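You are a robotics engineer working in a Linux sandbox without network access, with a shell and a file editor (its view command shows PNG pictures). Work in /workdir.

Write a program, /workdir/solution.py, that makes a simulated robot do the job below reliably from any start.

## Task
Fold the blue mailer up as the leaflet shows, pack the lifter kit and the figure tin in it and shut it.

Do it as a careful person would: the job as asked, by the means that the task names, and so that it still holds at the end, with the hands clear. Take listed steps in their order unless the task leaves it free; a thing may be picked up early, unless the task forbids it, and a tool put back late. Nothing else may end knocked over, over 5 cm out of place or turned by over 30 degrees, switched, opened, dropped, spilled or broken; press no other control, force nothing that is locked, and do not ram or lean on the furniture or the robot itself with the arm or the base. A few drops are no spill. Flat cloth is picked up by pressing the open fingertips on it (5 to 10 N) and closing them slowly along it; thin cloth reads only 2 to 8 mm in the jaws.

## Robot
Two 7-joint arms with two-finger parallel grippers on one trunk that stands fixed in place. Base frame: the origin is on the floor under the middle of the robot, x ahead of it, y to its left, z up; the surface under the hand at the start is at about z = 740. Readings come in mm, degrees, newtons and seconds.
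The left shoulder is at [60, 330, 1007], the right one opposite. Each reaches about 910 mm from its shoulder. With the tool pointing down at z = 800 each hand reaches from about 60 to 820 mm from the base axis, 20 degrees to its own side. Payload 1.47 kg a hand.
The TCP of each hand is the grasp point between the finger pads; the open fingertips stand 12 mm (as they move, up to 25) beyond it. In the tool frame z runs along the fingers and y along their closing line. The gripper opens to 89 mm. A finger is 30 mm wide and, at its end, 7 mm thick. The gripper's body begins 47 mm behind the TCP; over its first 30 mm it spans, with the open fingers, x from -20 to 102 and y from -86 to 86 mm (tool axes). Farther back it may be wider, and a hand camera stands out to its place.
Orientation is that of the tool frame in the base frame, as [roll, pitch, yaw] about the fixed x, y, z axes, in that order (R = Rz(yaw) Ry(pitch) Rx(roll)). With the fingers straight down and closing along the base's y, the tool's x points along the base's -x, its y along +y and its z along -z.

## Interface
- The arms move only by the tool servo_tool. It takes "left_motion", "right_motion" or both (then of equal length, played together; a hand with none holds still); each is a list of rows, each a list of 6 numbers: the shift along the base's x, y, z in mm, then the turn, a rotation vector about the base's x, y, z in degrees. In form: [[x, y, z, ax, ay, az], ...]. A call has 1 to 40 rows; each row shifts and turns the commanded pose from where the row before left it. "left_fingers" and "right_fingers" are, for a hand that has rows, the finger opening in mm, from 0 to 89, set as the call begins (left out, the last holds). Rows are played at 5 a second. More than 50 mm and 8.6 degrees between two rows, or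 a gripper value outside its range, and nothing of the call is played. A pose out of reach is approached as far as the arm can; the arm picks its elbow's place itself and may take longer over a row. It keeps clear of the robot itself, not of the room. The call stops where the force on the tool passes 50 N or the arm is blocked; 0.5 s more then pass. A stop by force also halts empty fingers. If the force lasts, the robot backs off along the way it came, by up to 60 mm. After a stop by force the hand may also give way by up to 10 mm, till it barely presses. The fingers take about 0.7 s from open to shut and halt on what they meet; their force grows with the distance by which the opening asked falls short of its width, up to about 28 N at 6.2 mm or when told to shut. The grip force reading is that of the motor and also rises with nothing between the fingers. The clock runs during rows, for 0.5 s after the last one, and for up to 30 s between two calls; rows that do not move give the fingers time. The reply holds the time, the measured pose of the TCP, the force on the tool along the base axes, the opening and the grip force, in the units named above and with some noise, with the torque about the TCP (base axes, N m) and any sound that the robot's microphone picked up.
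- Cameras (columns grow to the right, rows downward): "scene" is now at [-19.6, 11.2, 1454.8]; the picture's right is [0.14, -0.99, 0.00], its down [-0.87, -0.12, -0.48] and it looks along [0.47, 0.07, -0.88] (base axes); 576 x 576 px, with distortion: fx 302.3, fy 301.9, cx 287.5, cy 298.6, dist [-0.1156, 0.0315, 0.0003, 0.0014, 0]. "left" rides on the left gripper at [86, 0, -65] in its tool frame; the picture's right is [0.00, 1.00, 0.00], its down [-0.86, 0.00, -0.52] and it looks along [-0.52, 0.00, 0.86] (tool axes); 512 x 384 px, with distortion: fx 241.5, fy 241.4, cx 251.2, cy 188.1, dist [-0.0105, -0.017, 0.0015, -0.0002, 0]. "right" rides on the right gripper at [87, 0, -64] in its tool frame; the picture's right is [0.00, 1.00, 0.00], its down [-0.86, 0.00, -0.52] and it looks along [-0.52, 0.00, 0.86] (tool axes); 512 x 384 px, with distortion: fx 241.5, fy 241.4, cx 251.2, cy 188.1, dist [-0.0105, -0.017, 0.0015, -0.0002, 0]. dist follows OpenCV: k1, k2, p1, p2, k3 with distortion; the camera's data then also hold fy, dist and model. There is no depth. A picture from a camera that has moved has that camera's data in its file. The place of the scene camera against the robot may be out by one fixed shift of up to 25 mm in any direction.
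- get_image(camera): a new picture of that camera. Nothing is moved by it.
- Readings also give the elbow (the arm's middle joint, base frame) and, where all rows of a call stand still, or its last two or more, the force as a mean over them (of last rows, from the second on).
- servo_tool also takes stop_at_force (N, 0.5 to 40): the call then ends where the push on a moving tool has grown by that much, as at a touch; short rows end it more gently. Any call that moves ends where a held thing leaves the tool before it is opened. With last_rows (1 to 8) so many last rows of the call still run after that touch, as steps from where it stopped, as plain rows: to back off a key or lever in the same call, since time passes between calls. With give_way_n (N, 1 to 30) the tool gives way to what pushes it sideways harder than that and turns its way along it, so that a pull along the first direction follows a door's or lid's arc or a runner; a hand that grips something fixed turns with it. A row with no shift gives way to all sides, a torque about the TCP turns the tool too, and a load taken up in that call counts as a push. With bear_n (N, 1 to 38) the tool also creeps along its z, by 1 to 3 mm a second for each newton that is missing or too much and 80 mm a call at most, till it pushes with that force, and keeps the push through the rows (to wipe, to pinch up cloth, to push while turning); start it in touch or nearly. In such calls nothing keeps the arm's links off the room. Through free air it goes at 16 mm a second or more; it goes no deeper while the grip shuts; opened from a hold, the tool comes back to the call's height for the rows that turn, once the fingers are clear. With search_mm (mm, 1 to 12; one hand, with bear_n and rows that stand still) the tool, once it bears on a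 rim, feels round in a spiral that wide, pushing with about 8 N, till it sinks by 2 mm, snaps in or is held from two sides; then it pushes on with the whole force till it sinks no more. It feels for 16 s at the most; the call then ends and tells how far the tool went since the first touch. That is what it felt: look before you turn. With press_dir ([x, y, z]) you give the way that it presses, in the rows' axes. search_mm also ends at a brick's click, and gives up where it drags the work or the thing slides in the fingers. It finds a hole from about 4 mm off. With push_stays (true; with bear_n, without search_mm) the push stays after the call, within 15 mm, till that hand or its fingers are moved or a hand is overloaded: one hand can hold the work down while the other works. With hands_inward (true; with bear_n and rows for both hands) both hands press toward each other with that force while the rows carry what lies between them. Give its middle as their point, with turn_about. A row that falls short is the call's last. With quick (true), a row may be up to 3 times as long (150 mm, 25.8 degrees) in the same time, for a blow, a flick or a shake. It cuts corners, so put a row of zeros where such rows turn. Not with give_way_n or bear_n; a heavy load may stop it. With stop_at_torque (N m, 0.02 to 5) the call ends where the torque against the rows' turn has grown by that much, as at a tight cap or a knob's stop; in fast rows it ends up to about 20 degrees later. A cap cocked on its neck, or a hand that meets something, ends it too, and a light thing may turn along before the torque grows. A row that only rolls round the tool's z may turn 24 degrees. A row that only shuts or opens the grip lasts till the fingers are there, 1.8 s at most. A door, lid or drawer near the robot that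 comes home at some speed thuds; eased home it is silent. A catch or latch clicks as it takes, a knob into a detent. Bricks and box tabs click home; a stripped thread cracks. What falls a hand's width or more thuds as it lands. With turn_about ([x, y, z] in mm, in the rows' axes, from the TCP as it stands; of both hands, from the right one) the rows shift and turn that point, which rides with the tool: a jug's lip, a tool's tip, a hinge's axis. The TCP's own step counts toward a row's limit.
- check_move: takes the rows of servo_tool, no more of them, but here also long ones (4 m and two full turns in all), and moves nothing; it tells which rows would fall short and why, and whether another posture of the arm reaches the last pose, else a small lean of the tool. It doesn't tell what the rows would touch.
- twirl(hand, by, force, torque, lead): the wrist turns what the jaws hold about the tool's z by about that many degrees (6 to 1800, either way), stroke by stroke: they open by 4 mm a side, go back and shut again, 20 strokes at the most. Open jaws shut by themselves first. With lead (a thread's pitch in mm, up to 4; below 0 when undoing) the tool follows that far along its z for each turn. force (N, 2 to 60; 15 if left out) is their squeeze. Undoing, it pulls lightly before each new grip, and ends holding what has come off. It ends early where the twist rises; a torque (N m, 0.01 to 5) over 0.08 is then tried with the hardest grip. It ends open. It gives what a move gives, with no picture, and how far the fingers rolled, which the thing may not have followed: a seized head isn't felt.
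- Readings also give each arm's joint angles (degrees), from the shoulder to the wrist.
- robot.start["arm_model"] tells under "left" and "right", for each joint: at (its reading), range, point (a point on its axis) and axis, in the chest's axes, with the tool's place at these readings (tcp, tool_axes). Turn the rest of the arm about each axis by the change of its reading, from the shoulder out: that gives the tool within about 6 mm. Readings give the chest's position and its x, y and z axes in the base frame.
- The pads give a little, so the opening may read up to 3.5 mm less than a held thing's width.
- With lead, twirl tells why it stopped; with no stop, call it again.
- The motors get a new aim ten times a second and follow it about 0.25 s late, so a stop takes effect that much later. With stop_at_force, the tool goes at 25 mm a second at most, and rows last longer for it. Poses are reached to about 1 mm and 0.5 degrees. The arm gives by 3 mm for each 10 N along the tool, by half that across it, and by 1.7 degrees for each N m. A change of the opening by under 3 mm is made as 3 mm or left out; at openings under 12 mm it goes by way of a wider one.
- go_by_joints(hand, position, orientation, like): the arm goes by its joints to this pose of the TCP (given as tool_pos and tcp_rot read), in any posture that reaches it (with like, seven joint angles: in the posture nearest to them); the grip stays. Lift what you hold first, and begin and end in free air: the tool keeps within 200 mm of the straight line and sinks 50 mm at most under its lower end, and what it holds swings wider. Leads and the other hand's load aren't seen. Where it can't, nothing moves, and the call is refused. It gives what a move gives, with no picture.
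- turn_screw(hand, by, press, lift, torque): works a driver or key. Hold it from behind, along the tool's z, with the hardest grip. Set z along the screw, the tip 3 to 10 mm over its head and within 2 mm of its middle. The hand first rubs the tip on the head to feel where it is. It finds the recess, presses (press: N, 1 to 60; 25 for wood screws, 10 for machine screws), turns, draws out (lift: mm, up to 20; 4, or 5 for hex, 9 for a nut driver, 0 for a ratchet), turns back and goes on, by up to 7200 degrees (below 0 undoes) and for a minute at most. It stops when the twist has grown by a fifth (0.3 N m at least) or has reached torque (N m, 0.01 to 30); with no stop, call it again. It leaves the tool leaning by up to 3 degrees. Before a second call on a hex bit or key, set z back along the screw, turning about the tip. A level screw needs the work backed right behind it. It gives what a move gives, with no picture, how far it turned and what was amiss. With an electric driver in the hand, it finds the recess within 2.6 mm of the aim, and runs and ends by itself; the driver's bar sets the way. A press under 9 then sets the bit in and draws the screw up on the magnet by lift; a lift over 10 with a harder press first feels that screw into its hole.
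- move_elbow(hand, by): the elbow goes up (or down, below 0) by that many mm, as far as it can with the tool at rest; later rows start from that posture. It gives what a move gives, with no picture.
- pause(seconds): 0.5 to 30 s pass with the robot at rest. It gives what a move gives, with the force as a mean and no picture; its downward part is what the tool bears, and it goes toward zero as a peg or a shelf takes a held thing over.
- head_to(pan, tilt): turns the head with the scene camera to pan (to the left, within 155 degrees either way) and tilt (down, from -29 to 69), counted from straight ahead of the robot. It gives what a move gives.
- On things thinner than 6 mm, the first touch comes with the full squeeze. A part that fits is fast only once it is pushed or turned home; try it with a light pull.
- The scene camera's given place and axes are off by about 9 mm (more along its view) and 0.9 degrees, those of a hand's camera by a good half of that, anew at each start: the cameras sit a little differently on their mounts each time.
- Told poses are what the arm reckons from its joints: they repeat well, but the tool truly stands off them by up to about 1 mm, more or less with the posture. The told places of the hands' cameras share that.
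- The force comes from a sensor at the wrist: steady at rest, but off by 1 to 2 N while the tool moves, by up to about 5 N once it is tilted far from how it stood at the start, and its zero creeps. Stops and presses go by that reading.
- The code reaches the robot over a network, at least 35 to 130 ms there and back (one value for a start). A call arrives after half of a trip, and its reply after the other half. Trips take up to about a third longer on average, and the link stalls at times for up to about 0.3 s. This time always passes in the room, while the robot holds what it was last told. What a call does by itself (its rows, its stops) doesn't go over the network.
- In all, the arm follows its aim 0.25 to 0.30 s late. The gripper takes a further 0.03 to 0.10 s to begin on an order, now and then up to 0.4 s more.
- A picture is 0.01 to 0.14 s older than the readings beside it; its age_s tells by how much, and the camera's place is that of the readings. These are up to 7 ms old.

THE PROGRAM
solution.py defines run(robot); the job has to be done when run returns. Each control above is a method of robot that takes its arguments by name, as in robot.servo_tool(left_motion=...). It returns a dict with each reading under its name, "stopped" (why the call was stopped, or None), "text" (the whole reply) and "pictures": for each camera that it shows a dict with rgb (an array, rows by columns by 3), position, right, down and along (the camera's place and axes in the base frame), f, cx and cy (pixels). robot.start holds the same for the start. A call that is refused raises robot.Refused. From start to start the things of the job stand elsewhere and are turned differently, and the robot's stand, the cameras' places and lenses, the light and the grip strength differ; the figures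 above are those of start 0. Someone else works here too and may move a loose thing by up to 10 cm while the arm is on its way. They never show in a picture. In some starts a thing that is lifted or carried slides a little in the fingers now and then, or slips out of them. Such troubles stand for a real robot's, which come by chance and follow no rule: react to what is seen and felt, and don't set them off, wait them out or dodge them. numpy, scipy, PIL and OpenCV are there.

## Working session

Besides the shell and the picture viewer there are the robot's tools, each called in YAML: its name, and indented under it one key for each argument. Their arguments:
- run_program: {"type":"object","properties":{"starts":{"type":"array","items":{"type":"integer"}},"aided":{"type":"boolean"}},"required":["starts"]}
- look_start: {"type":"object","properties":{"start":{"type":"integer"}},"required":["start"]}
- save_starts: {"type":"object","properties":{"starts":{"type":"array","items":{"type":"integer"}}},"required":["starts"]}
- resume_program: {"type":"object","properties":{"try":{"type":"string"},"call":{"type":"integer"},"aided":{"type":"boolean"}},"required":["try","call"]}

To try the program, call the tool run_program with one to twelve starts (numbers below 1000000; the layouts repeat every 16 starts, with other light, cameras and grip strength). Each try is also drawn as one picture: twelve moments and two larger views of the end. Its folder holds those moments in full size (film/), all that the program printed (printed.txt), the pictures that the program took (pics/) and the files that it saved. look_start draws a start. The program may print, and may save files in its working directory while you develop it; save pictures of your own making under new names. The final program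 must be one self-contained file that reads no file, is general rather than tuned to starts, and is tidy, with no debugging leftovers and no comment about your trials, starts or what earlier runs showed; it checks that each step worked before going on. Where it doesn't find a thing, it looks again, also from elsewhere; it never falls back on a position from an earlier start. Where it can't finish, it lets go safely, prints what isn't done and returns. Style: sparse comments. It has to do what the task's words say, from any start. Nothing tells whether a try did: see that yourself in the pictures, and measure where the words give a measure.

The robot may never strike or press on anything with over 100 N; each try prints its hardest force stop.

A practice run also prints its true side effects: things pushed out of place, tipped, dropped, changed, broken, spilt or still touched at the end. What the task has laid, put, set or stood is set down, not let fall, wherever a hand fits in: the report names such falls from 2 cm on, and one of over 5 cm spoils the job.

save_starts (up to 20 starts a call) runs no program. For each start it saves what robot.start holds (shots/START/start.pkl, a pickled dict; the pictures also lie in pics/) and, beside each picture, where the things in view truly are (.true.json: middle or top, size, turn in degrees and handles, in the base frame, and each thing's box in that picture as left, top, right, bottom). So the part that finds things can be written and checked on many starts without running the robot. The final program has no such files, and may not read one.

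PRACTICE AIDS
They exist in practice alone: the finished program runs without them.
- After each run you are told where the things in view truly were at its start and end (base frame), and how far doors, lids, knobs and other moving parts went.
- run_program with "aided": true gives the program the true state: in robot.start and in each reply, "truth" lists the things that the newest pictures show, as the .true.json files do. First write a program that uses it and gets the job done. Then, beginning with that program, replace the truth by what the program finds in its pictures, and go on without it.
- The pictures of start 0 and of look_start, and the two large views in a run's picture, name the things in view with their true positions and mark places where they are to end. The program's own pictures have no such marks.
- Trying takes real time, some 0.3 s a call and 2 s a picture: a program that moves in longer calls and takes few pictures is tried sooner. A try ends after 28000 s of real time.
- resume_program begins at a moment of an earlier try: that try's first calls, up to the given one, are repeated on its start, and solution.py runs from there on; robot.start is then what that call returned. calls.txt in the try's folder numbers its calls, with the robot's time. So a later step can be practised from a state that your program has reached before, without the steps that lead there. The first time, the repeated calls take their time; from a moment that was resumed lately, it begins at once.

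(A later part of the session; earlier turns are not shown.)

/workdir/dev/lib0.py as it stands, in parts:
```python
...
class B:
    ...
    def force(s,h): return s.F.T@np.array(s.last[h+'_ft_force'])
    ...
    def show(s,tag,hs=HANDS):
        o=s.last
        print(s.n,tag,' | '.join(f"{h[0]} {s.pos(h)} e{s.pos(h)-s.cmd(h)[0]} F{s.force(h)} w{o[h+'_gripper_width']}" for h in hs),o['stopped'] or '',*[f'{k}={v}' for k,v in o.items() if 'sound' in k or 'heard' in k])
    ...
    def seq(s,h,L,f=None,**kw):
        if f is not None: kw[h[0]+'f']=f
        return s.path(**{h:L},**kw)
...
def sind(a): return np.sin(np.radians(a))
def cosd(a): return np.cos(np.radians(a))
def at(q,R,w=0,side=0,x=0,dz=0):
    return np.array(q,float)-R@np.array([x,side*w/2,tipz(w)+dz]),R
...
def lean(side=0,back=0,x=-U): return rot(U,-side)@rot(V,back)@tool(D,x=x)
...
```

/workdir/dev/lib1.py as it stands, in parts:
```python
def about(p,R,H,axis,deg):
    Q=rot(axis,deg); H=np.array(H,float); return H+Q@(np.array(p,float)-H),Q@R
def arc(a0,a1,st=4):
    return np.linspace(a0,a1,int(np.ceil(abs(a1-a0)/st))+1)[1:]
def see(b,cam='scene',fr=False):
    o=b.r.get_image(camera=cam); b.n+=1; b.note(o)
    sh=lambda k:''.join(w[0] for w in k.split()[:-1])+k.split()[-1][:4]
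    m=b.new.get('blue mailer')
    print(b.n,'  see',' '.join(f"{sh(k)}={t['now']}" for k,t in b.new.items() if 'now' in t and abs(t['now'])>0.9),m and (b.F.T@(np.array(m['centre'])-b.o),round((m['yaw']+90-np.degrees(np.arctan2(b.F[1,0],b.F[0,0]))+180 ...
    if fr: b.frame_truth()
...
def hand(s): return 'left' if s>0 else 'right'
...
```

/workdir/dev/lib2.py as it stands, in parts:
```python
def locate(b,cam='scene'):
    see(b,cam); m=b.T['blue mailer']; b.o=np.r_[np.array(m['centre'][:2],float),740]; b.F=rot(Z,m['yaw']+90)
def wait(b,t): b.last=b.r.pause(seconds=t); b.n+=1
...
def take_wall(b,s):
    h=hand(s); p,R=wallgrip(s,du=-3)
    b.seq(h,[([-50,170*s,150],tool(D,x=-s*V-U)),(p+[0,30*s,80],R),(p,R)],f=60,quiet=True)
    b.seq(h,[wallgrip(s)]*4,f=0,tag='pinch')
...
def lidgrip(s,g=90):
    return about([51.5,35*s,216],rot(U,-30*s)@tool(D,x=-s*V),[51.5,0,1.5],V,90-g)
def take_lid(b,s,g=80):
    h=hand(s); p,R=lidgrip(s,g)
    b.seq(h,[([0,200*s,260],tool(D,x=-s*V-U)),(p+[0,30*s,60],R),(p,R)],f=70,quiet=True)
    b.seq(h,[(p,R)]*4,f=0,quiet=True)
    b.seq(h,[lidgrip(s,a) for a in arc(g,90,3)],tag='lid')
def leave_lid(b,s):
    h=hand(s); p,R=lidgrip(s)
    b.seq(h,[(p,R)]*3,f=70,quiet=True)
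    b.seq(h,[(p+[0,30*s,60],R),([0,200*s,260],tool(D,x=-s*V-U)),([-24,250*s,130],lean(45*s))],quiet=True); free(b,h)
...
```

```bash
cd /workdir; ls; ls dev; cat dev/lib0.py
```

```text
dev
pics
runs
shots
solution.py
start0
cam.py
e1.py
e10.py
e11.py
e12.py
e13.py
e14.py
e15.py
e2.py
e3.py
e4.py
e5.py
e6.py
e7.py
e8.py
e9.py
kin.py
lib0.py
lib1.py
lib2.py
mont.py
import numpy as np, json
from scipy.spatial.transform import Rotation as Rot
np.set_printoptions(precision=1,suppress=True,linewidth=200)
HANDS=('left','right')
def RM(rpy): return Rot.from_euler('xyz', rpy, degrees=True).as_matrix()
def unit(a): a=np.array(a,float); return a/np.linalg.norm(a)
def rot(axis,deg): return Rot.from_rotvec(unit(axis)*np.radians(deg)).as_matrix()
def tool(z,y=None,x=None):
    z=unit(z)
    if y is None: y=np.cross(z,x)
    y=np.array(y,float); y=unit(y-z*(y@z))
    return np.c_[np.cross(y,z),y,z]
def tipz(w):
    return -90.9+np.sqrt(55**2-(w/2+26-35)**2)+61
class B:
    def __init__(s, robot):
        s.r=robot; s.last=robot.start; s.n=0
        s.p={h:np.array(robot.start[h+'_tool_pos'],float) for h in HANDS}
        s.R={h:RM(robot.start[h+'_tcp_rot']) for h in HANDS}
        s.o=np.zeros(3); s.F=np.eye(3); s.T={}
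        s.note(robot.start)
    def note(s,o):
        s.new={t['name'].replace('blue mailer ',''):t for t in o.get('truth',[]) or []}
        s.T.update(s.new)
    def frame_truth(s):
        m=s.T['blue mailer']; o=np.array(m['centre'],float); o[2]=740
        a=np.radians(m['yaw']+90); 
        if 'tuck flap' in s.T and abs(s.T['lid']['now'])<1 and abs(s.T['back wall']['now'])<1:
            d=np.array(s.T['tuck flap']['handles'][0])-o; a=np.arctan2(d[1],d[0])
        s.o=o; s.F=rot([0,0,1],np.degrees(a))
    def pos(s,h): return s.F.T@(np.array(s.last[h+'_tool_pos'])-s.o)
    def ori(s,h): return s.F.T@RM(s.last[h+'_tcp_rot'])
    def cmd(s,h): return s.F.T@(s.p[h]-s.o), s.F.T@s.R[h]
    def force(s,h): return s.F.T@np.array(s.last[h+'_ft_force'])
    def sync(s,h):
        s.p[h]=np.array(s.last[h+'_tool_pos'],float); s.R[h]=RM(s.last[h+'_tcp_rot'])
    def show(s,tag,hs=HANDS):
        o=s.last
        print(s.n,tag,' | '.join(f"{h[0]} {s.pos(h)} e{s.pos(h)-s.cmd(h)[0]} F{s.force(h)} w{o[h+'_gripper_width']}" for h in hs),o['stopped'] or '',*[f'{k}={v}' for k,v in o.items() if 'sound' in k or 'heard' in k])
    def path(s,step=40,turn=8,lf=None,rf=None,tag='',left=None,right=None,quiet=False,**kw):
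        P={h:list(x) for h,x in (('left',left),('right',right)) if x is not None}
        K=max(len(x) for x in P.values())
        rows={h:[] for h in P}; P0={h:(s.p[h],s.R[h]) for h in P}
        for k in range(K):
            d={}
            for h in P:
                p,R=P[h][min(k,len(P[h])-1)]
                p=s.p[h] if p is None else s.o+s.F@np.array(p,float); R=s.R[h] if R is None else s.F@R
                d[h]=np.r_[p-s.p[h],np.degrees(Rot.from_matrix(R@s.R[h].T).as_rotvec())]
                s.p[h]=p; s.R[h]=R
            n=int(max(max(1,np.ceil(np.linalg.norm(x[:3])/step-1e-6),np.ceil(np.linalg.norm(x[3:])/turn-1e-6)) for x in d.values()))
            for h in P: rows[h]+=[(d[h]/n).tolist()]*n
        N=len(next(iter(rows.values())))
        for i in range(0,N,40):
            a={h+'_motion':rows[h][i:i+40] for h in P}
            if lf is not None: a['left_fingers']=lf
            if rf is not None: a['right_fingers']=rf
            o=s.r.servo_tool(**a,**kw); s.last=o; s.n+=1
            if o['stopped']: break
        if o['stopped']:
            import re
            m=re.search(r'row (\d+)',o['stopped'])
            for h in P:
                if m and 'line' in o['stopped']:
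                    k=i+int(m.group(1))-1; A=np.array(rows[h]); p=P0[h][0]+A[:k,:3].sum(0); R=P0[h][1]
                    d=A[k,:3]; t=(np.array(o[h+'_tool_pos'])-p)@d/max(d@d,1e-9)
                    s.p[h]=p+t*d
                    if np.abs(A[:,3:]).sum()>0.1: s.R[h]=RM(o[h+'_tcp_rot'])
                else: s.sync(h)
            if 'line' in o['stopped']: o['stopped']='STOP'
        elif 'bear_n' in kw:
            for h in P: s.sync(h)
        ex=[l for l in o['text'].split('\n') if l and not l.startswith(('left_','right_','chest','head','time')) and 'joints allow' not in l and 'stops so far' not in l and not (o['stopped']=='STOP' and 'line' in l)]
        if ex and ex!=getattr(s,'ex',None): print('   TEXT',str(ex)[:260])
        s.ex=ex
        if not quiet: s.show(tag,list(P))
        return o
    def go(s,h,p,R=None,f=None,**kw):
        if f is not None: kw[h[0]+'f']=f
        return s.path(**{h:[(p,R)]},**kw)
    def by(s,h,d,**kw): return s.go(h,s.cmd(h)[0]+np.array(d,float),**kw)
    def seq(s,h,L,f=None,**kw):
        if f is not None: kw[h[0]+'f']=f
        return s.path(**{h:L},**kw)
    def pause(s,t,tag='pause'):
        s.last=s.r.pause(seconds=t); s.n+=1; s.show(tag)
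    def look(s,*cams):
        for c in cams:
            o=s.r.get_image(camera=c); s.n+=1; s.note(o)
            print(s.n,'  see',c,{k:t['now'] for k,t in s.new.items() if 'now' in t and abs(t['now'])>0.5},[(s.F.T@(np.array(t['centre'])-s.o),t['yaw'],t['tilt']) for k,t in s.new.items() if k=='blue mailer'])
        return o
D=[0,0,-1]; U=np.array([1.,0,0]); V=np.array([0,1.,0]); Z=np.array([0,0,1.])
def sind(a): return np.sin(np.radians(a))
def cosd(a): return np.cos(np.radians(a))
def at(q,R,w=0,side=0,x=0,dz=0):
    return np.array(q,float)-R@np.array([x,side*w/2,tipz(w)+dz]),R
def hold(b,h,n,d=None):
    k={} if d is None else dict(press_dir=(b.F@np.array(d,float)).tolist())
    b.by(h,[0,0,0],bear_n=n,push_stays=True,tag='hold',**k)
def free(b,h):
    if np.linalg.norm(b.pos(h)-b.cmd(h)[0])>1.5: b.sync(h)
def engage(b,h,p,R,d,N,f=0):
    d=np.array(d,float)
    for t in range(5):
        b.go(h,p+[0,0,12],R,f=f,quiet=True); free(b,h); b.go(h,p,R,quiet=True)
        b.by(h,[0,0,-7],stop_at_force=2,step=1,quiet=True); z0=b.pos(h)[2]
        b.by(h,d*2.5+[0,0,-0.7],step=0.75,quiet=True)
        for k in range(14):
            F=-b.force(h)@d
            if b.pos(h)[2]-z0>0.9: print('rode up'); break
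            if F>N: b.show('engaged',[h]); return True
            b.by(h,d*1.5,step=0.75,quiet=True)
        b.by(h,-8*d,quiet=True)
def reframe(b):
    m=b.T['blue mailer']; b.o=np.r_[np.array(m['centre'][:2],float),740]
def press(b,h,q,R,N,w=0,up=25):
    q=np.array(q,float)
    b.seq(h,[at(q+[0,0,up],R,w),at(q+[0,0,9],R,w)],f=w,quiet=True); free(b,h)
    b.by(h,[0,0,-14],stop_at_force=2,step=2,quiet=True)
    b.by(h,[0,0,0],bear_n=N,push_stays=True,press_dir=D,tag='hold')
def pry(b,h,q,R,d,L,A,N,ext=15,ex=1.5,looks=()):
    d=np.array(d,float); R=rot(np.cross(Z,d),3)@R
    p,_=at(np.array(q,float)-d*(ext+6)+[0,0,5],R)
    b.seq(h,[(p+[0,0,15],R),(p,R)],f=0,quiet=True); free(b,h)
    b.by(h,[0,0,-8],stop_at_force=1.5,step=1,quiet=True); z0=b.pos(h)[2]
    b.by(h,d*9,step=2,tag='push')
    for k in range(5):
        if -b.force(h)@d>N: break
        b.by(h,d*2,step=1,tag='push')
    p0=b.cmd(h)[0]; H=p0+L*d; t0=0
    for t1 in list(looks)+[A]:
        T=[t for t in np.r_[0.3,0.7,1.2,np.arange(2,A+.1,1 if L>100 else 2)] if t0<t<=t1]; t0=t1
        b.seq(h,[(H-L*d*cosd(t)+Z*L*sind(t)+d*ex*np.sqrt(t),None) for t in T],step=8,tag='lift'); b.look(h)
    b.by(h,-d*25,step=5,quiet=True); free(b,h); b.look(h)
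def lean(side=0,back=0,x=-U): return rot(U,-side)@rot(V,back)@tool(D,x=x)
def bear(b,h,N): b.by(h,[0,0,0],bear_n=N,push_stays=True,press_dir=D,tag='hold')
def up(b,h,z=40): b.by(h,[0,0,z],quiet=True); free(b,h)
```

```bash
cd /workdir; cat dev/lib1.py; cat dev/lib2.py; cat dev/e13.py; cat dev/e15.py
```

```text
def about(p,R,H,axis,deg):
    Q=rot(axis,deg); H=np.array(H,float); return H+Q@(np.array(p,float)-H),Q@R
def arc(a0,a1,st=4):
    return np.linspace(a0,a1,int(np.ceil(abs(a1-a0)/st))+1)[1:]
def see(b,cam='scene',fr=False):
    o=b.r.get_image(camera=cam); b.n+=1; b.note(o)
    sh=lambda k:''.join(w[0] for w in k.split()[:-1])+k.split()[-1][:4]
    m=b.new.get('blue mailer')
    print(b.n,'  see',' '.join(f"{sh(k)}={t['now']}" for k,t in b.new.items() if 'now' in t and abs(t['now'])>0.9),m and (b.F.T@(np.array(m['centre'])-b.o),round((m['yaw']+90-np.degrees(np.arctan2(b.F[1,0],b.F[0,0]))+180)%360-180,1),m['tilt']))
    if fr: b.frame_truth()
def walltool(a,v=-30,r=59.4,x=V,ln=0,h=1.5):
    R=rot(U,-ln)@tool(D,x=x)
    return about([-51.5,v,h+r],R,[-51.5,0,h],V,a-90)
def hand(s): return 'left' if s>0 else 'right'
def wallgrip(s,dz=0,du=0):
    return np.array([-51.5+du,40*s,60+dz]),rot(U,-45*s)@tool(D,x=-s*V)
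def earpose(s,e,t,z=22,out=0):
    d=np.array([-e*sind(t),s*cosd(t),0]); n=np.array([e*cosd(t),s*sind(t),0])
    r=np.interp(t,[0,60,90,137],[36,28,32,43])
    return at(np.array([e*51.5,s*85,z])+r*d+(1.5+15*abs(n[0])+4.6*abs(n[1])+out)*n,lean(45*s))
def ear(b,s,e,T=145,reps=2):
    h=hand(s); p,R=earpose(s,e,0,out=22 if e>0 else 10)
    b.seq(h,[(p+[0,60*s,60],R),(p+[0,40*s,0],R),(p,R)],f=0,quiet=True)
    b.seq(h,[earpose(s,e,t) for t in np.r_[0,arc(0,90,6)]],step=8,tag='90'); see(b)
    for k in range(reps):
        b.seq(h,[earpose(s,e,t) for t in arc(90,T,6)],tag='T'); see(b)
        b.seq(h,[earpose(s,e,t) for t in arc(T,90,12)],quiet=True)
    b.by(h,[0,50*s,30],quiet=True); see(b)
def locate(b,cam='scene'):
    see(b,cam); m=b.T['blue mailer']; b.o=np.r_[np.array(m['centre'][:2],float),740]; b.F=rot(Z,m['yaw']+90)
def wait(b,t): b.last=b.r.pause(seconds=t); b.n+=1
def front_wall(b):
    Rw=tool(D,x=V); Rh=lean(40,15,U)
    b.path(left=[([60,100,150],tool(D,x=-V)),([85,30,100],Rh)],right=[([-150,-60,150],Rw),([-150,-30,100],Rw)],lf=0,rf=0,quiet=True)
    press(b,'left',[92,-20,0],Rh,10)
    pry(b,'right',[-114.5,-30,0],Rw,U,166,35,4,ext=6,ex=1.2)
    bear(b,'left',20); b.o=b.o+b.F@[4.5,0,0]
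    w=60
    def pt(be):
        R=rot(V,np.interp(be,[7,50,80],[-20,-20,-10]))@Rw
        return at([51.5-166*cosd(be)+3*cosd(be),-30,1.5+166*sind(be)],R,w,-1,dz=-np.interp(be,[7,40,80],[15,11,24]))
    p,R=pt(7)
    b.seq('right',[(p+[-15,0,50],R),(p+[-15,0,0],R),(p,R)],f=w,tag='at edge')
    b.seq('right',[pt(t) for t in arc(7,80,3)],tag='80'); see(b,'right')
    def gp(be,a):
        p,R=walltool(a); return p+[103-103*cosd(be),0,103*sind(be)],R
    b.seq('right',[gp(80,80)]*3,f=0,step=8,tag='pinch'); wait(b,2); see(b,'right')
    b.seq('right',[gp(t,90) for t in arc(80,45,4)],tag='45'); see(b)
    b.seq('left',[(b.cmd('left')[0]+[0,20,40],None),([70,200,160],None),([100,220,240],lean(10,0,-V))],quiet=True); free(b,'left'); see(b)
    b.seq('right',[gp(t,90) for t in arc(45,0,5)]+[walltool(a,h=np.interp(a,[138,147],[1.5,-2.5])) for a in np.r_[arc(90,138),arc(138,147,2)]],tag='147'); wait(b,4); see(b)
    b.seq('right',[walltool(a) for a in arc(147,87,6)],tag='86')
    b.seq('right',[walltool(87)]*3,f=40,quiet=True); b.by('right',[0,0,60],quiet=True); locate(b)
def back_wall(b):
    Rh=lean(-40,0); Rp=lean()
    def pt(g,r=200):
        return at([51.5+r*cosd(g)+1.5*sind(g),-20,1.5+r*sind(g)-1.5*cosd(g)],lean(0,np.interp(r,[60,200],[15,0])),x=15)
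    b.path(right=[([-40,-120,150],tool(D,x=V-U)),([-10,-150,100],Rh)],left=[([180,120,260],tool(D,x=-V-U)),at([262,-20,220],Rp,x=15)],lf=0,rf=0,quiet=True)
    press(b,'right',[0,-138,0],Rh,18)
    IN=[pt(g,r) for g,r in zip(np.linspace(132,140,8),np.linspace(200,55,8))]
    b.seq('left',[at([262,-20,55],Rp,x=15)]+[pt(g,np.interp(g,[15,40],[205,200])) for g in arc(12,132)]+IN+[pt(g,55) for g in arc(140,149,3)],tag='149'); wait(b,4); see(b)
    b.seq('left',[pt(140,55)]+IN[::-1]+[pt(g) for g in arc(132,75,8)],quiet=True)
    b.seq('left',[([130,60,290],None),([100,220,280],None)],quiet=True); up(b,'right',60); locate(b)
def take_wall(b,s):
    h=hand(s); p,R=wallgrip(s,du=-3)
    b.seq(h,[([-50,170*s,150],tool(D,x=-s*V-U)),(p+[0,30*s,80],R),(p,R)],f=60,quiet=True)
    b.seq(h,[wallgrip(s)]*4,f=0,tag='pinch')
def leave_wall(b,s):
    h=hand(s); p,R=wallgrip(s)
    b.seq(h,[(p,R)]*3,f=50,quiet=True)
    b.seq(h,[(p+[0,30*s,80],R),([-50,200*s,150],tool(D,x=-s*V-U)),([0,230*s,130],lean(45*s))],quiet=True); free(b,h)
def ear(b,s,e):
    T=163 if e>0 else 154; h=hand(s); z=15; p,R=earpose(s,e,0,z,out=14)
    b.seq(h,[(p+[0,70*s,60],R),(p+[0,40*s,0],R),(p,R)],f=0,quiet=True)
    b.seq(h,[earpose(s,e,t,z) for t in np.r_[0,arc(0,T,6)]],step=8,quiet=True); wait(b,3); see(b)
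    b.seq(h,[earpose(s,e,t,z) for t in arc(T,90,12)]+[(earpose(s,e,90,z)[0]+[0,50*s,30],R)],quiet=True); see(b)

def lidgrip(s,g=90):
    return about([51.5,35*s,216],rot(U,-30*s)@tool(D,x=-s*V),[51.5,0,1.5],V,90-g)
def take_lid(b,s,g=80):
    h=hand(s); p,R=lidgrip(s,g)
    b.seq(h,[([0,200*s,260],tool(D,x=-s*V-U)),(p+[0,30*s,60],R),(p,R)],f=70,quiet=True)
    b.seq(h,[(p,R)]*4,f=0,quiet=True)
    b.seq(h,[lidgrip(s,a) for a in arc(g,90,3)],tag='lid')
def leave_lid(b,s):
    h=hand(s); p,R=lidgrip(s)
    b.seq(h,[(p,R)]*3,f=70,quiet=True)
    b.seq(h,[(p+[0,30*s,60],R),([0,200*s,260],tool(D,x=-s*V-U)),([-24,250*s,130],lean(45*s))],quiet=True); free(b,h)
def side(b,s,u=-24,second=False):
    h,A=hand(s),hand(-s); pa,Ra=lidgrip(-s)
    P=lambda v,z:np.array([u,s*v,z])
    R=lean(45*s)
    b.path(**{h:[at(P(250,70),R),at(P(250,12),R)],A:[about(pa,Ra,[0,-s*(88 if second else 220),0],U,s*(6.5 if second else 4.5))]},quiet=True,**{h[0]+'f':0}); see(b)
    b.seq(h,[at(P(200,8),R)],step=15,quiet=True)
    b.seq(A,[(pa-[0,0,2],Ra)],step=3,turn=1.5,tag='down'); see(b)
    def up_(a,w=0): return at(P(88.2+113*cosd(a)+5*sind(a),1.5+113*sind(a)-5*cosd(a)*min(1,a/45)),R,w,-s)
    b.seq(h,[up_(a) for a in arc(4,75,4)],tag='75'); see(b)
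    w=50
    b.seq(h,[up_(75,w*k/3) for k in (1,2,3)]+[up_(a,w) for a in arc(75,84,3)],f=w,quiet=True)
    def roll(t):
        Rr=lean(s*np.interp(t,[90,170],[45,0])); r=np.interp(t,[90,180],[50,42])
        n=np.array([sind(t),-cosd(t)]); y=Rr@[0,1,0]*s; y=y[1:]*[s,1]*np.sign(y[1]*s)
        q=np.array([88.2,64.9])+r*np.array([cosd(t),sind(t)])+np.interp(t,[90,180],[1.5,3])*n
        return at(P(*q),Rr,w,-s*np.sign((Rr@[0,1,0])[1]))
    R0=lean()
    b.seq(h,[roll(t) for t in arc(80,180,4)],quiet=True)
    b.seq(h,[at(P(46+w/2,40),R0,w),at(P(50+w/2,30),R0,w),at(P(85,20),R0,w),at(P(85,10),R0,w)],step=4,tag='mid'); see(b,A)
    for v,f in ((83,28),(83,16),(85,0)):
        b.seq(h,[at(P(v,10),R0,w)]*4,f=f,tag=str(f)); see(b,A)
    b.seq(h,[at(P(85,10),R0,w)]*3+[at(P(85,80),R0,w)],f=40,quiet=True); see(b,A)
    b.seq(h,[at(P(85,80),R0)]*3+[at(P(85,71),R0)],f=0,quiet=True)
    b.by(h,[0,0,-11],step=1.5,tag='press'); see(b,A)
    b.by(h,[0,0,50],quiet=True)
    b.seq(h,[([-24,250*s,200],None)],quiet=True); see(b,A)
def run(robot):
    b=B(robot); b.frame_truth()
    front_wall(b); back_wall(b)
    b.seq('left',[([0,230,130],lean(45))],quiet=True)
    take_wall(b,1); ear(b,-1,1); ear(b,-1,-1); b.seq('right',[([0,-230,130],lean(-45))],quiet=True); leave_wall(b,1); locate(b)
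    take_wall(b,-1); ear(b,1,1); ear(b,1,-1); b.seq('left',[([-24,250,130],lean(45))],quiet=True); leave_wall(b,-1); locate(b)
    print('-----',b.n)
    take_lid(b,-1); side(b,1)
def run(robot):
    b=B(robot); locate(b)
    b.seq('left',[([-24,250,200],None)],quiet=True)
    leave_lid(b,-1); locate(b); take_lid(b,1,88); side(b,-1,second=True)
```

```bash
cd /workdir; ls runs/042_start9 runs/042_start9/pics | tail -50; cat dev/mont.py; cat dev/cam.py; cat dev/kin.py; cat shots/9/pics/000_scene.true.json | head -c 5000
```

```text
runs/042_start9:
calls.txt
film
film.png
pics
printed.txt
solution.py

runs/042_start9/pics:
156_scene.json
156_scene.png
157_scene.json
157_scene.png
161_scene.json
161_scene.png
166_scene.json
166_scene.png
169_scene.json
169_scene.png
171_scene.json
171_scene.png
175_left.json
175_left.png
177_left.json
177_left.png
180_left.json
180_left.png
182_left.json
182_left.png
184_left.json
184_left.png
187_left.json
187_left.png
190_left.json
190_left.png
import sys
from PIL import Image, ImageDraw
import os
def mont(files,out,cols=2,scale=1.0,rot=0,crop=None):
    ims=[]
    for f in files:
        im=Image.open(f).convert('RGB')
        if crop: im=im.crop(crop)
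        if rot: im=im.rotate(rot,expand=True)
        im=im.resize((int(im.width*scale),int(im.height*scale)),Image.LANCZOS)
        ImageDraw.Draw(im).text((3,3),os.path.basename(f),fill=(255,255,0))
        ims.append(im)
    W=max(i.width for i in ims);H=max(i.height for i in ims)
    rows=(len(ims)+cols-1)//cols
    M=Image.new('RGB',(W*cols,H*rows))
    for i,im in enumerate(ims): M.paste(im,((i%cols)*W,(i//cols)*H))
    M.save(out)
if __name__=='__main__':
    import argparse
    a=argparse.ArgumentParser(); a.add_argument('files',nargs='+'); a.add_argument('-o',default='/tmp/m.png'); a.add_argument('-c',type=int,default=2); a.add_argument('-s',type=float,default=1); a.add_argument('-r',type=float,default=0); a.add_argument('--crop',type=int,nargs=4)
    x=a.parse_args(); mont(x.files,x.o,x.c,x.s,x.r,x.crop)
import numpy as np, json, cv2
from PIL import Image
def load(png):
    c=json.load(open(png[:-4]+'.json')); c['rgb']=np.array(Image.open(png).convert('RGB')); return c
def project(c,P):
    P=np.asarray(P,float); d=P-np.array(c['position'])
    z=d@np.array(c['along']); x=d@np.array(c['right'])/z; y=d@np.array(c['down'])/z
    k1,k2,p1,p2,k3=c['dist']; r=x*x+y*y; g=1+k1*r+k2*r*r+k3*r**3
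    xd=x*g+2*p1*x*y+p2*(r+2*x*x); yd=y*g+p1*(r+2*y*y)+2*p2*x*y
    return np.stack([c['f']*xd+c['cx'],c['fy']*yd+c['cy']],-1)
def ortho(c,o,u,v,ur,vr,res):
    U,V=np.meshgrid(np.arange(ur[1],ur[0],-res),np.arange(vr[1],vr[0],-res),indexing='ij')
    P=np.array(o)+U[...,None]*u+V[...,None]*v
    q=project(c,P).astype(np.float32)
    return cv2.remap(c['rgb'],q[...,0],q[...,1],cv2.INTER_CUBIC)
import numpy as np, pickle
from scipy.spatial.transform import Rotation as Rot
np.set_printoptions(precision=1,suppress=True,linewidth=200)
S=pickle.load(open('/workdir/shots/0/start.pkl','rb'))
M=S['arm_model']
def fk(h,q):
    m=M[h]; R=np.eye(3); t=np.zeros(3); pts=[];ax=[]
    for i in range(7):
        a=np.array(m['axis'][i]); a/=np.linalg.norm(a); p=np.array(m['point'][i])
        pts.append(R@p+t+[0,0,1007]); ax.append(R@a)
        Ri=Rot.from_rotvec(a*np.radians(q[i]-m['at'][i])).as_matrix()
        t=t+R@(p-Ri@p); R=R@Ri
    return R@np.array(m['tcp'])+t+[0,0,1007], R@np.array(m['tool_axes']).T, np.array(pts), np.array(ax)
if __name__=='__main__':
    for h in('left','right'):
        for q in ([0]*7,[90,0,0,90,0,90,0],M[h]['at'],[106.4, -116.0, -59.1, 156.7, -72.1, 126.0, -175.6],[163.7, -91.4, -87.0, 103.7, -90.5, 70.5, -175.1]):
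            p,R,P,A=fk(h,q); print(h,q,p,Rot.from_matrix(R).as_euler('xyz',degrees=True),P[3],P[5])
    for s in range(16):
        d=pickle.load(open(f'/workdir/shots/{s}/start.pkl','rb'))
        print(s,d['left_tool_pos'],d['right_tool_pos'],d['left_joint angles'],d['right_joint angles'],d['chest position'],d['head pan, tilt'])
{"time_s": 0.0, "things": [{"name": "blue mailer", "centre": [391.0, 98.0, 741.0], "size": [176.0, 103.0, 3.0], "yaw": -96.0, "tilt": 0, "foot_top_z": [740.0, 743.0], "box": [205, 246, 281, 289]}, {"name": "lifter kit", "centre": [457.0, -238.0, 759.0], "size": [100.0, 52.0, 19.0], "yaw": 113.0, "tilt": 0, "foot_top_z": [750.0, 769.0], "box": [355, 223, 400, 257]}, {"name": "blue mailer inside", "top": [395.0, 98.0, 743.0], "size": [132.0, 76.0], "yaw": -96.0}, {"name": "figure tin", "centre": [551.0, -204.0, 758.0], "size": [70.0, 44.0, 17.0], "yaw": 106.0, "tilt": 0, "foot_top_z": [750.0, 767.0], "box": [344, 200, 375, 222]}, {"name": "swap goods board", "centre": [504.0, -221.0, 745.0], "size": [150.0, 220.0, 10.0], "yaw": 110.0, "tilt": 0, "foot_top_z": [740.0, 750.0], "box": [324, 189, 412, 272]}, {"name": "blue mailer right inner wall", "centre": [372.0, -90.0, 741.0], "handles": [[369.0, -113.0, 741.0]], "moves": "turns", "axis": [-0.99, 0.1, 0.0], "pivot": [375.0, -59.0, 741.0], "now": -0.0, "shut_open": [90.0, 0.0], "box": [305, 256, 333, 291]}, {"name": "blue mailer back wall", "centre": [473.0, 90.0, 741.0], "moves": "turns", "axis": [-0.1, -0.99, 0.0], "pivot": [442.0, 93.0, 741.0], "now": -0.0, "shut_open": [90.0, 0.0], "box": [213, 227, 282, 252]}, {"name": "blue mailer left back ear", "centre": [483.0, 197.0, 741.0], "handles": [[481.0, 214.0, 741.0]], "moves": "turns", "axis": [0.99, -0.1, 0.0], "pivot": [483.0, 174.0, 741.0], "now":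 0.0, "shut_open": [90.0, 0.0], "box": [197, 228, 218, 247]}, {"name": "blue mailer left outer wall", "centre": [403.0, 218.0, 741.0], "moves": "turns", "axis": [0.99, -0.1, 0.0], "pivot": [400.0, 186.0, 741.0], "now": -0.0, "shut_open": [90.0, 0.0], "box": [179, 245, 212, 284]}, {"name": "blue mailer right wall top", "centre": [375.0, -56.0, 741.0], "moves": "turns", "axis": [-0.99, 0.1, 0.0], "pivot": [376.0, -52.0, 741.0], "now": -0.0, "shut_open": [90.0, 0.0], "box": [303, 255, 308, 290]}, {"name": "blue mailer right back ear", "centre": [461.0, -17.0, 741.0], "handles": [[456.0, -33.0, 741.0]], "moves": "turns", "axis": [-0.99, 0.1, 0.0], "pivot": [466.0, 5.0, 741.0], "now": 0.0, "shut_open": [90.0, 0.0], "box": [280, 232, 300, 253]}, {"name": "blue mailer left wall top", "centre": [406.0, 252.0, 741.0], "moves": "turns", "axis": [0.99, -0.1, 0.0], "pivot": [406.0, 249.0, 741.0], "now": -0.0, "shut_open": [90.0, 0.0], "box": [177, 246, 188, 280]}, {"name": "blue mailer right lid wing", "centre": [544.0, -18.0, 741.0], "handles": [[552.0, -42.0, 741.0]], "moves": "turns", "axis": [-0.99, 0.1, 0.0], "pivot": [545.0, 5.0, 741.0], "now": 0.0, "shut_open": [90.0, 0.0], "box": [279, 204, 302, 231]}, {"name": "blue mailer lid", "centre": [554.0, 82.0, 741.0], "moves": "turns", "axis": [-0.1, -0.99, 0.0], "pivot": [505.0, 87.0, 741.0], "now": -0.0, "shut_open": [90.0, 0.0], "box": [221, 198, 283, 232]}, {"name": "blue mailer left lid wing", "centre": [564.0, 181.0, 741.0], "handles": [[576.0, 203.0, 741.0]], "moves": "turns", "axis": [0.99, -0.1, 0.0], "pivot": [560.0, 158.0, 741.0], "now": 0.0, "shut_open": [90.0, 0.0], "box": [204, 201, 226, 227]}, {"name": "blue mailer right outer wall", "centre": [379.0, -21.0, 741.0], "moves": "turns", "axis": [-0.99, 0.1, 0.0], "pivot":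 [382.0, 10.0, 741.0], "now": -0.0, "shut_open": [90.0, 0.0], "box": [276, 252, 306, 292]}]}
```

View /workdir/start0/pics/000_scene.png

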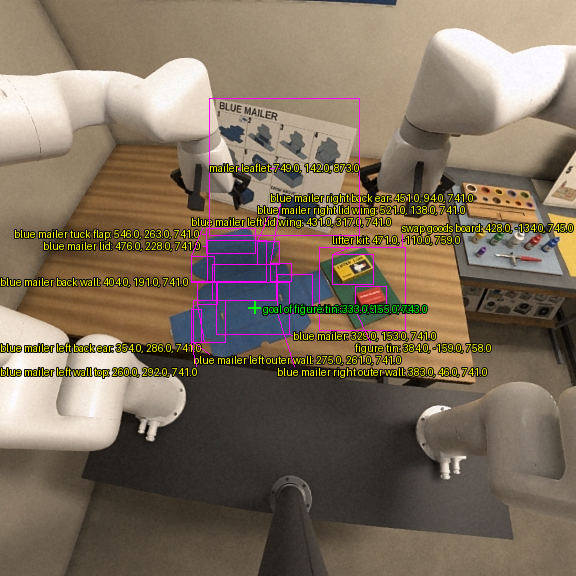

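View /workdir/runs/042_start9/film.png

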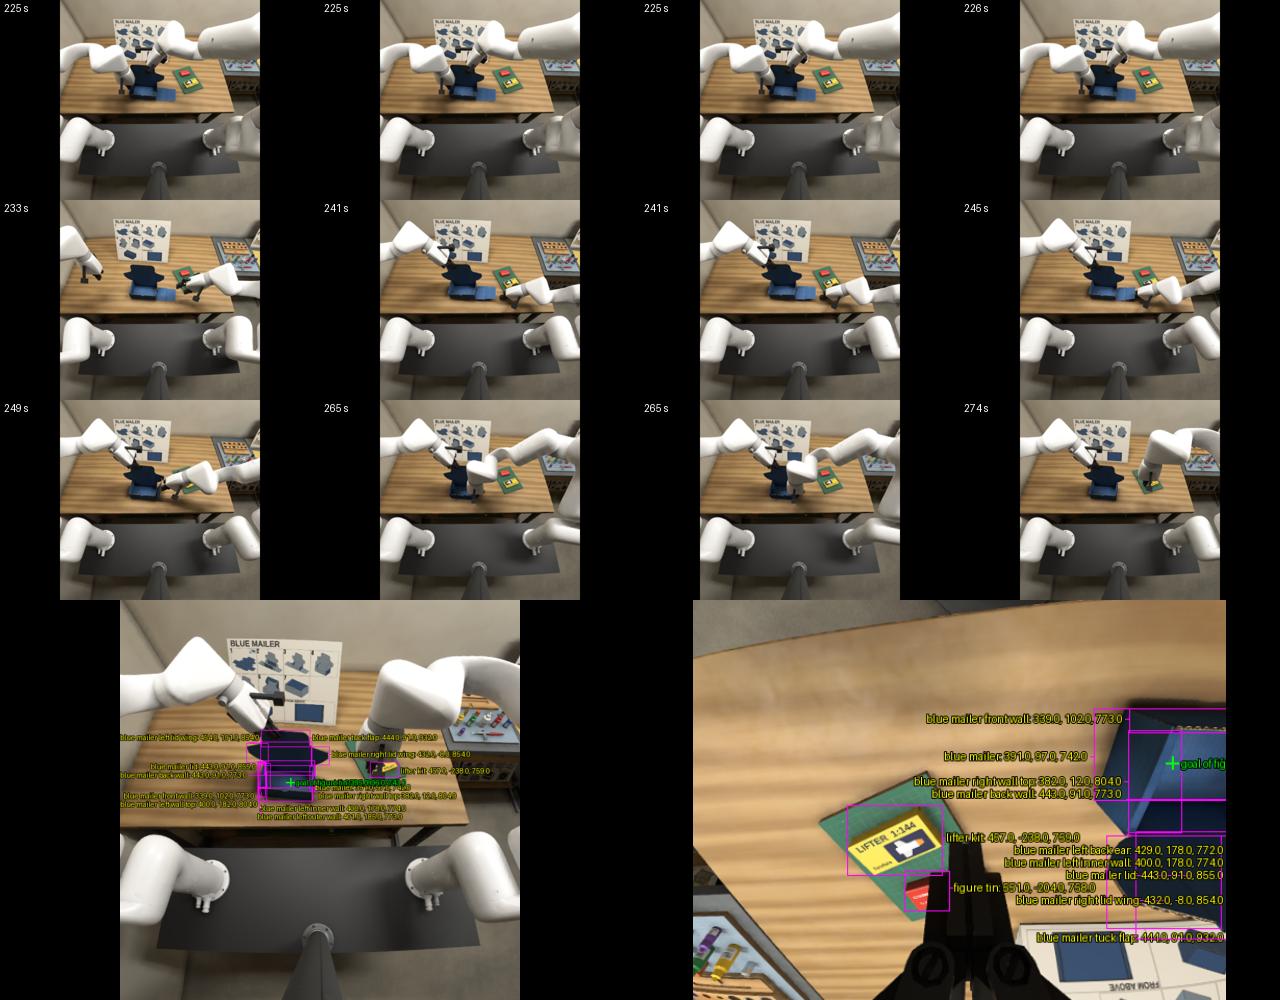

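```bash
cd /workdir; tail -12 runs/042_start9/calls.txt | cut -c1-200; tail -30 runs/042_start9/printed.txt | cut -c1-250; ls runs/042_start9/film
```

```text
149 264.7 s servo_tool
150 264.8 s get_image
151 266.1 s servo_tool
152 266.2 s get_image
153 268.2 s servo_tool
154 268.2 s get_image
155 269.6 s servo_tool
156 271.8 s servo_tool
157 271.8 s get_image
158 272.8 s servo_tool
159 274.4 s servo_tool
160 274.4 s get_image
1   see tflap=1.4 lwtop=93.2 lfear=89.4 liwall=86.2 lowall=89.6 lbear=89.4 fwall=88.5 bwall=88.0 rfear=87.3 (array([391.,  96., 741.]), np.float64(-6.0), 0)
5   see rfear=87.3 rbear=83.2 lwtop=93.2 lowall=89.6 lfear=89.4 liwall=86.2 (array([0., 0., 1.]), np.float64(0.0), 0)
8 lid l [ 51.9  34.1 216. ] e[ 0.4 -0.9  0. ] F[-1.5 -0.5  1.1] w2.7 
10   see lwtop=93.2 bwall=89.0 rfear=87.3 lbear=89.4 (array([-0.2,  2. , 11. ]), np.float64(0.0), 6)
12 down l [ 53.3  35.  216. ] e[ 1.8 -0.   2. ] F[-1.5 -0.2  4.8] w2.7 
13   see riwall=5.4 rwtop=6.1 rowall=11.2 rfear=87.3 rbear=83.2 lwtop=93.2 bwall=89.1 (array([-1.2,  1.9,  2. ]), np.float64(0.0), 0)
14 75 r [ -23.1 -138.8  126.7] e[0.9 0.7 0.1] F[-0.3 -0.6 -0.4] w0.0 
15   see riwall=6.7 rwtop=7.4 rowall=69.5 rfear=87.3 rbear=87.6 lwtop=93.2 fwall=88.5 bwall=89.2 (array([-0.2,  2. ,  2. ]), np.float64(0.0), 0)
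18 mid r [-22.9 -84.4  33.2] e[1.1 0.6 0.5] F[0.1 1.8 1.9] w50.4 
19   see rfear=89.6 rowall=90.1 riwall=60.2 rwtop=99.1 rbear=89.6 fwall=88.5 bwall=89.2 liwall=86.2 (array([-1.2,  1.9,  1. ]), np.float64(0.0), 0)
20 28 r [-22.6 -80.   35.6] e[1.4 3.  2.9] F[0.4 5.  4.9] w29.1 
21   see rfear=89.4 riwall=63.3 rowall=89.1 rwtop=97.9 tflap=1.0 rbear=89.4 fwall=88.5 bwall=89.2 liwall=86.2 (array([-0.8, -2.1,  2. ]), np.float64(0.0), 0)
   TEXT ['heard: click', 'stopped in row 4 (right hand): the held thing left the tool; the commanded pose is now the measured one']
22 16 r [-23.1 -82.8  32.4] e[0. 0. 0.] F[-0.5  0.  -0.1] w15.6 stopped in row 4 (right hand): the held thing left the tool; the commanded pose is now the measured one heard=click
23   see rfear=89.4 riwall=98.9 rowall=89.6 rwtop=80.3 rbear=89.5 fwall=88.5 bwall=89.3 liwall=86.2 (array([-0.1,  1. ,  2. ]), np.float64(0.0), 0)
24 0 r [-23.9 -84.9  32.6] e[ 0.1  0.1 -0.1] F[ 0.5  1.2 -0.2] w9.3 
25   see rfear=89.5 rowall=89.7 riwall=99.3 rwtop=81.1 rbear=89.5 fwall=89.0 bwall=89.3 liwall=86.2 (array([-1. , -0.1,  2. ]), np.float64(0.0), 0)
27   see rwtop=81.1 rfear=89.5 riwall=98.1 rowall=89.6 rbear=89.5 fwall=89.2 bwall=89.4 lwtop=93.1 (array([-0.1,  1. ,  2. ]), np.float64(0.0), 0)
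29 press r [-23.7 -84.1  90. ] e[0.3 0.9 5.6] F[-2.7 -3.8 13.9] w0.0 
30   see rwtop=91.1 rfear=90.1 riwall=88.3 rowall=90.4 rbear=90.1 fwall=89.3 bwall=89.4 lwtop=93.1 (array([-0.1,  1. ,  2. ]), np.float64(0.0), 0)
33   see lwtop=93.1 bwall=89.4 lbear=89.4 liwall=86.2 lowall=89.6 rwtop=91.1 fwall=89.3 rbear=89.4 (array([-0.1,  1. ,  2. ]), np.float64(0.0), 0)
00_225s.png
01_225s.png
02_225s.png
03_226s.png
04_233s.png
05_241s.png
06_241s.png
07_245s.png
08_249s.png
09_265s.png
10_265s.png
11_274s.png
```

```bash
cd /workdir; cat > dev/lib3.py <<'E'
def wingpose(s,t,z=122,out=0):
    d=np.array([-sind(t),s*cosd(t),0]); n=np.array([cosd(t),s*sind(t),0])
    r=np.interp(t,[0,60,90,137,160],[42,32,36,44,42])
    return at(np.array([51.5,s*77,z])+r*d+(1.5+15*abs(n[0])+4.6*abs(n[1])+out)*n,lean(45*s))
def wing(b,s,T=158):
    h=hand(s); p,R=wingpose(s,0,out=12)
    b.seq(h,[(p+[-20,90*s,30],R),(p+[0,50*s,0],R),(p,R)],f=0,quiet=True)
    b.seq(h,[wingpose(s,t) for t in np.r_[0,arc(0,90,6)]],step=8,tag='90'); see(b)
    b.seq(h,[wingpose(s,t) for t in arc(90,T,6)],step=8,tag='T'); wait(b,3); see(b)
    b.seq(h,[wingpose(s,t) for t in arc(T,90,12)]+[(wingpose(s,90)[0]+[0,70*s,20],R)],quiet=True); see(b)
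def tuckgrip(s,l,t):
    p,R=lidgrip(s)
    p,R=about(p,R,[51.5,0,164.3],V,-t)
    return about(p,R,[51.5,0,64.7],V,-l)
E
cat > dev/e16.py <<'E'
def run(robot):
    b=B(robot); locate(b)
    wing(b,-1)
    b.seq('right',[([-24,-250,200],None)],quiet=True)
    leave_lid(b,1); locate(b); take_lid(b,-1,89); wing(b,1)
    b.seq('left',[([-24,250,200],None)],quiet=True)
    take_wall(b,1); see(b)
    print('----',b.n)
    l0=0
    for l in (-15,-30,-50,-70,-85):
        b.seq('right',[tuckgrip(-1,a,-a) for a in arc(l0,l,3)],quiet=True); b.show(str(l)); see(b); l0=l
        if np.linalg.norm(b.force('right'))>15: break
E
cat dev/lib0.py dev/lib1.py dev/lib2.py dev/lib3.py dev/e16.py > solution.py
```

```text
(no output)
```

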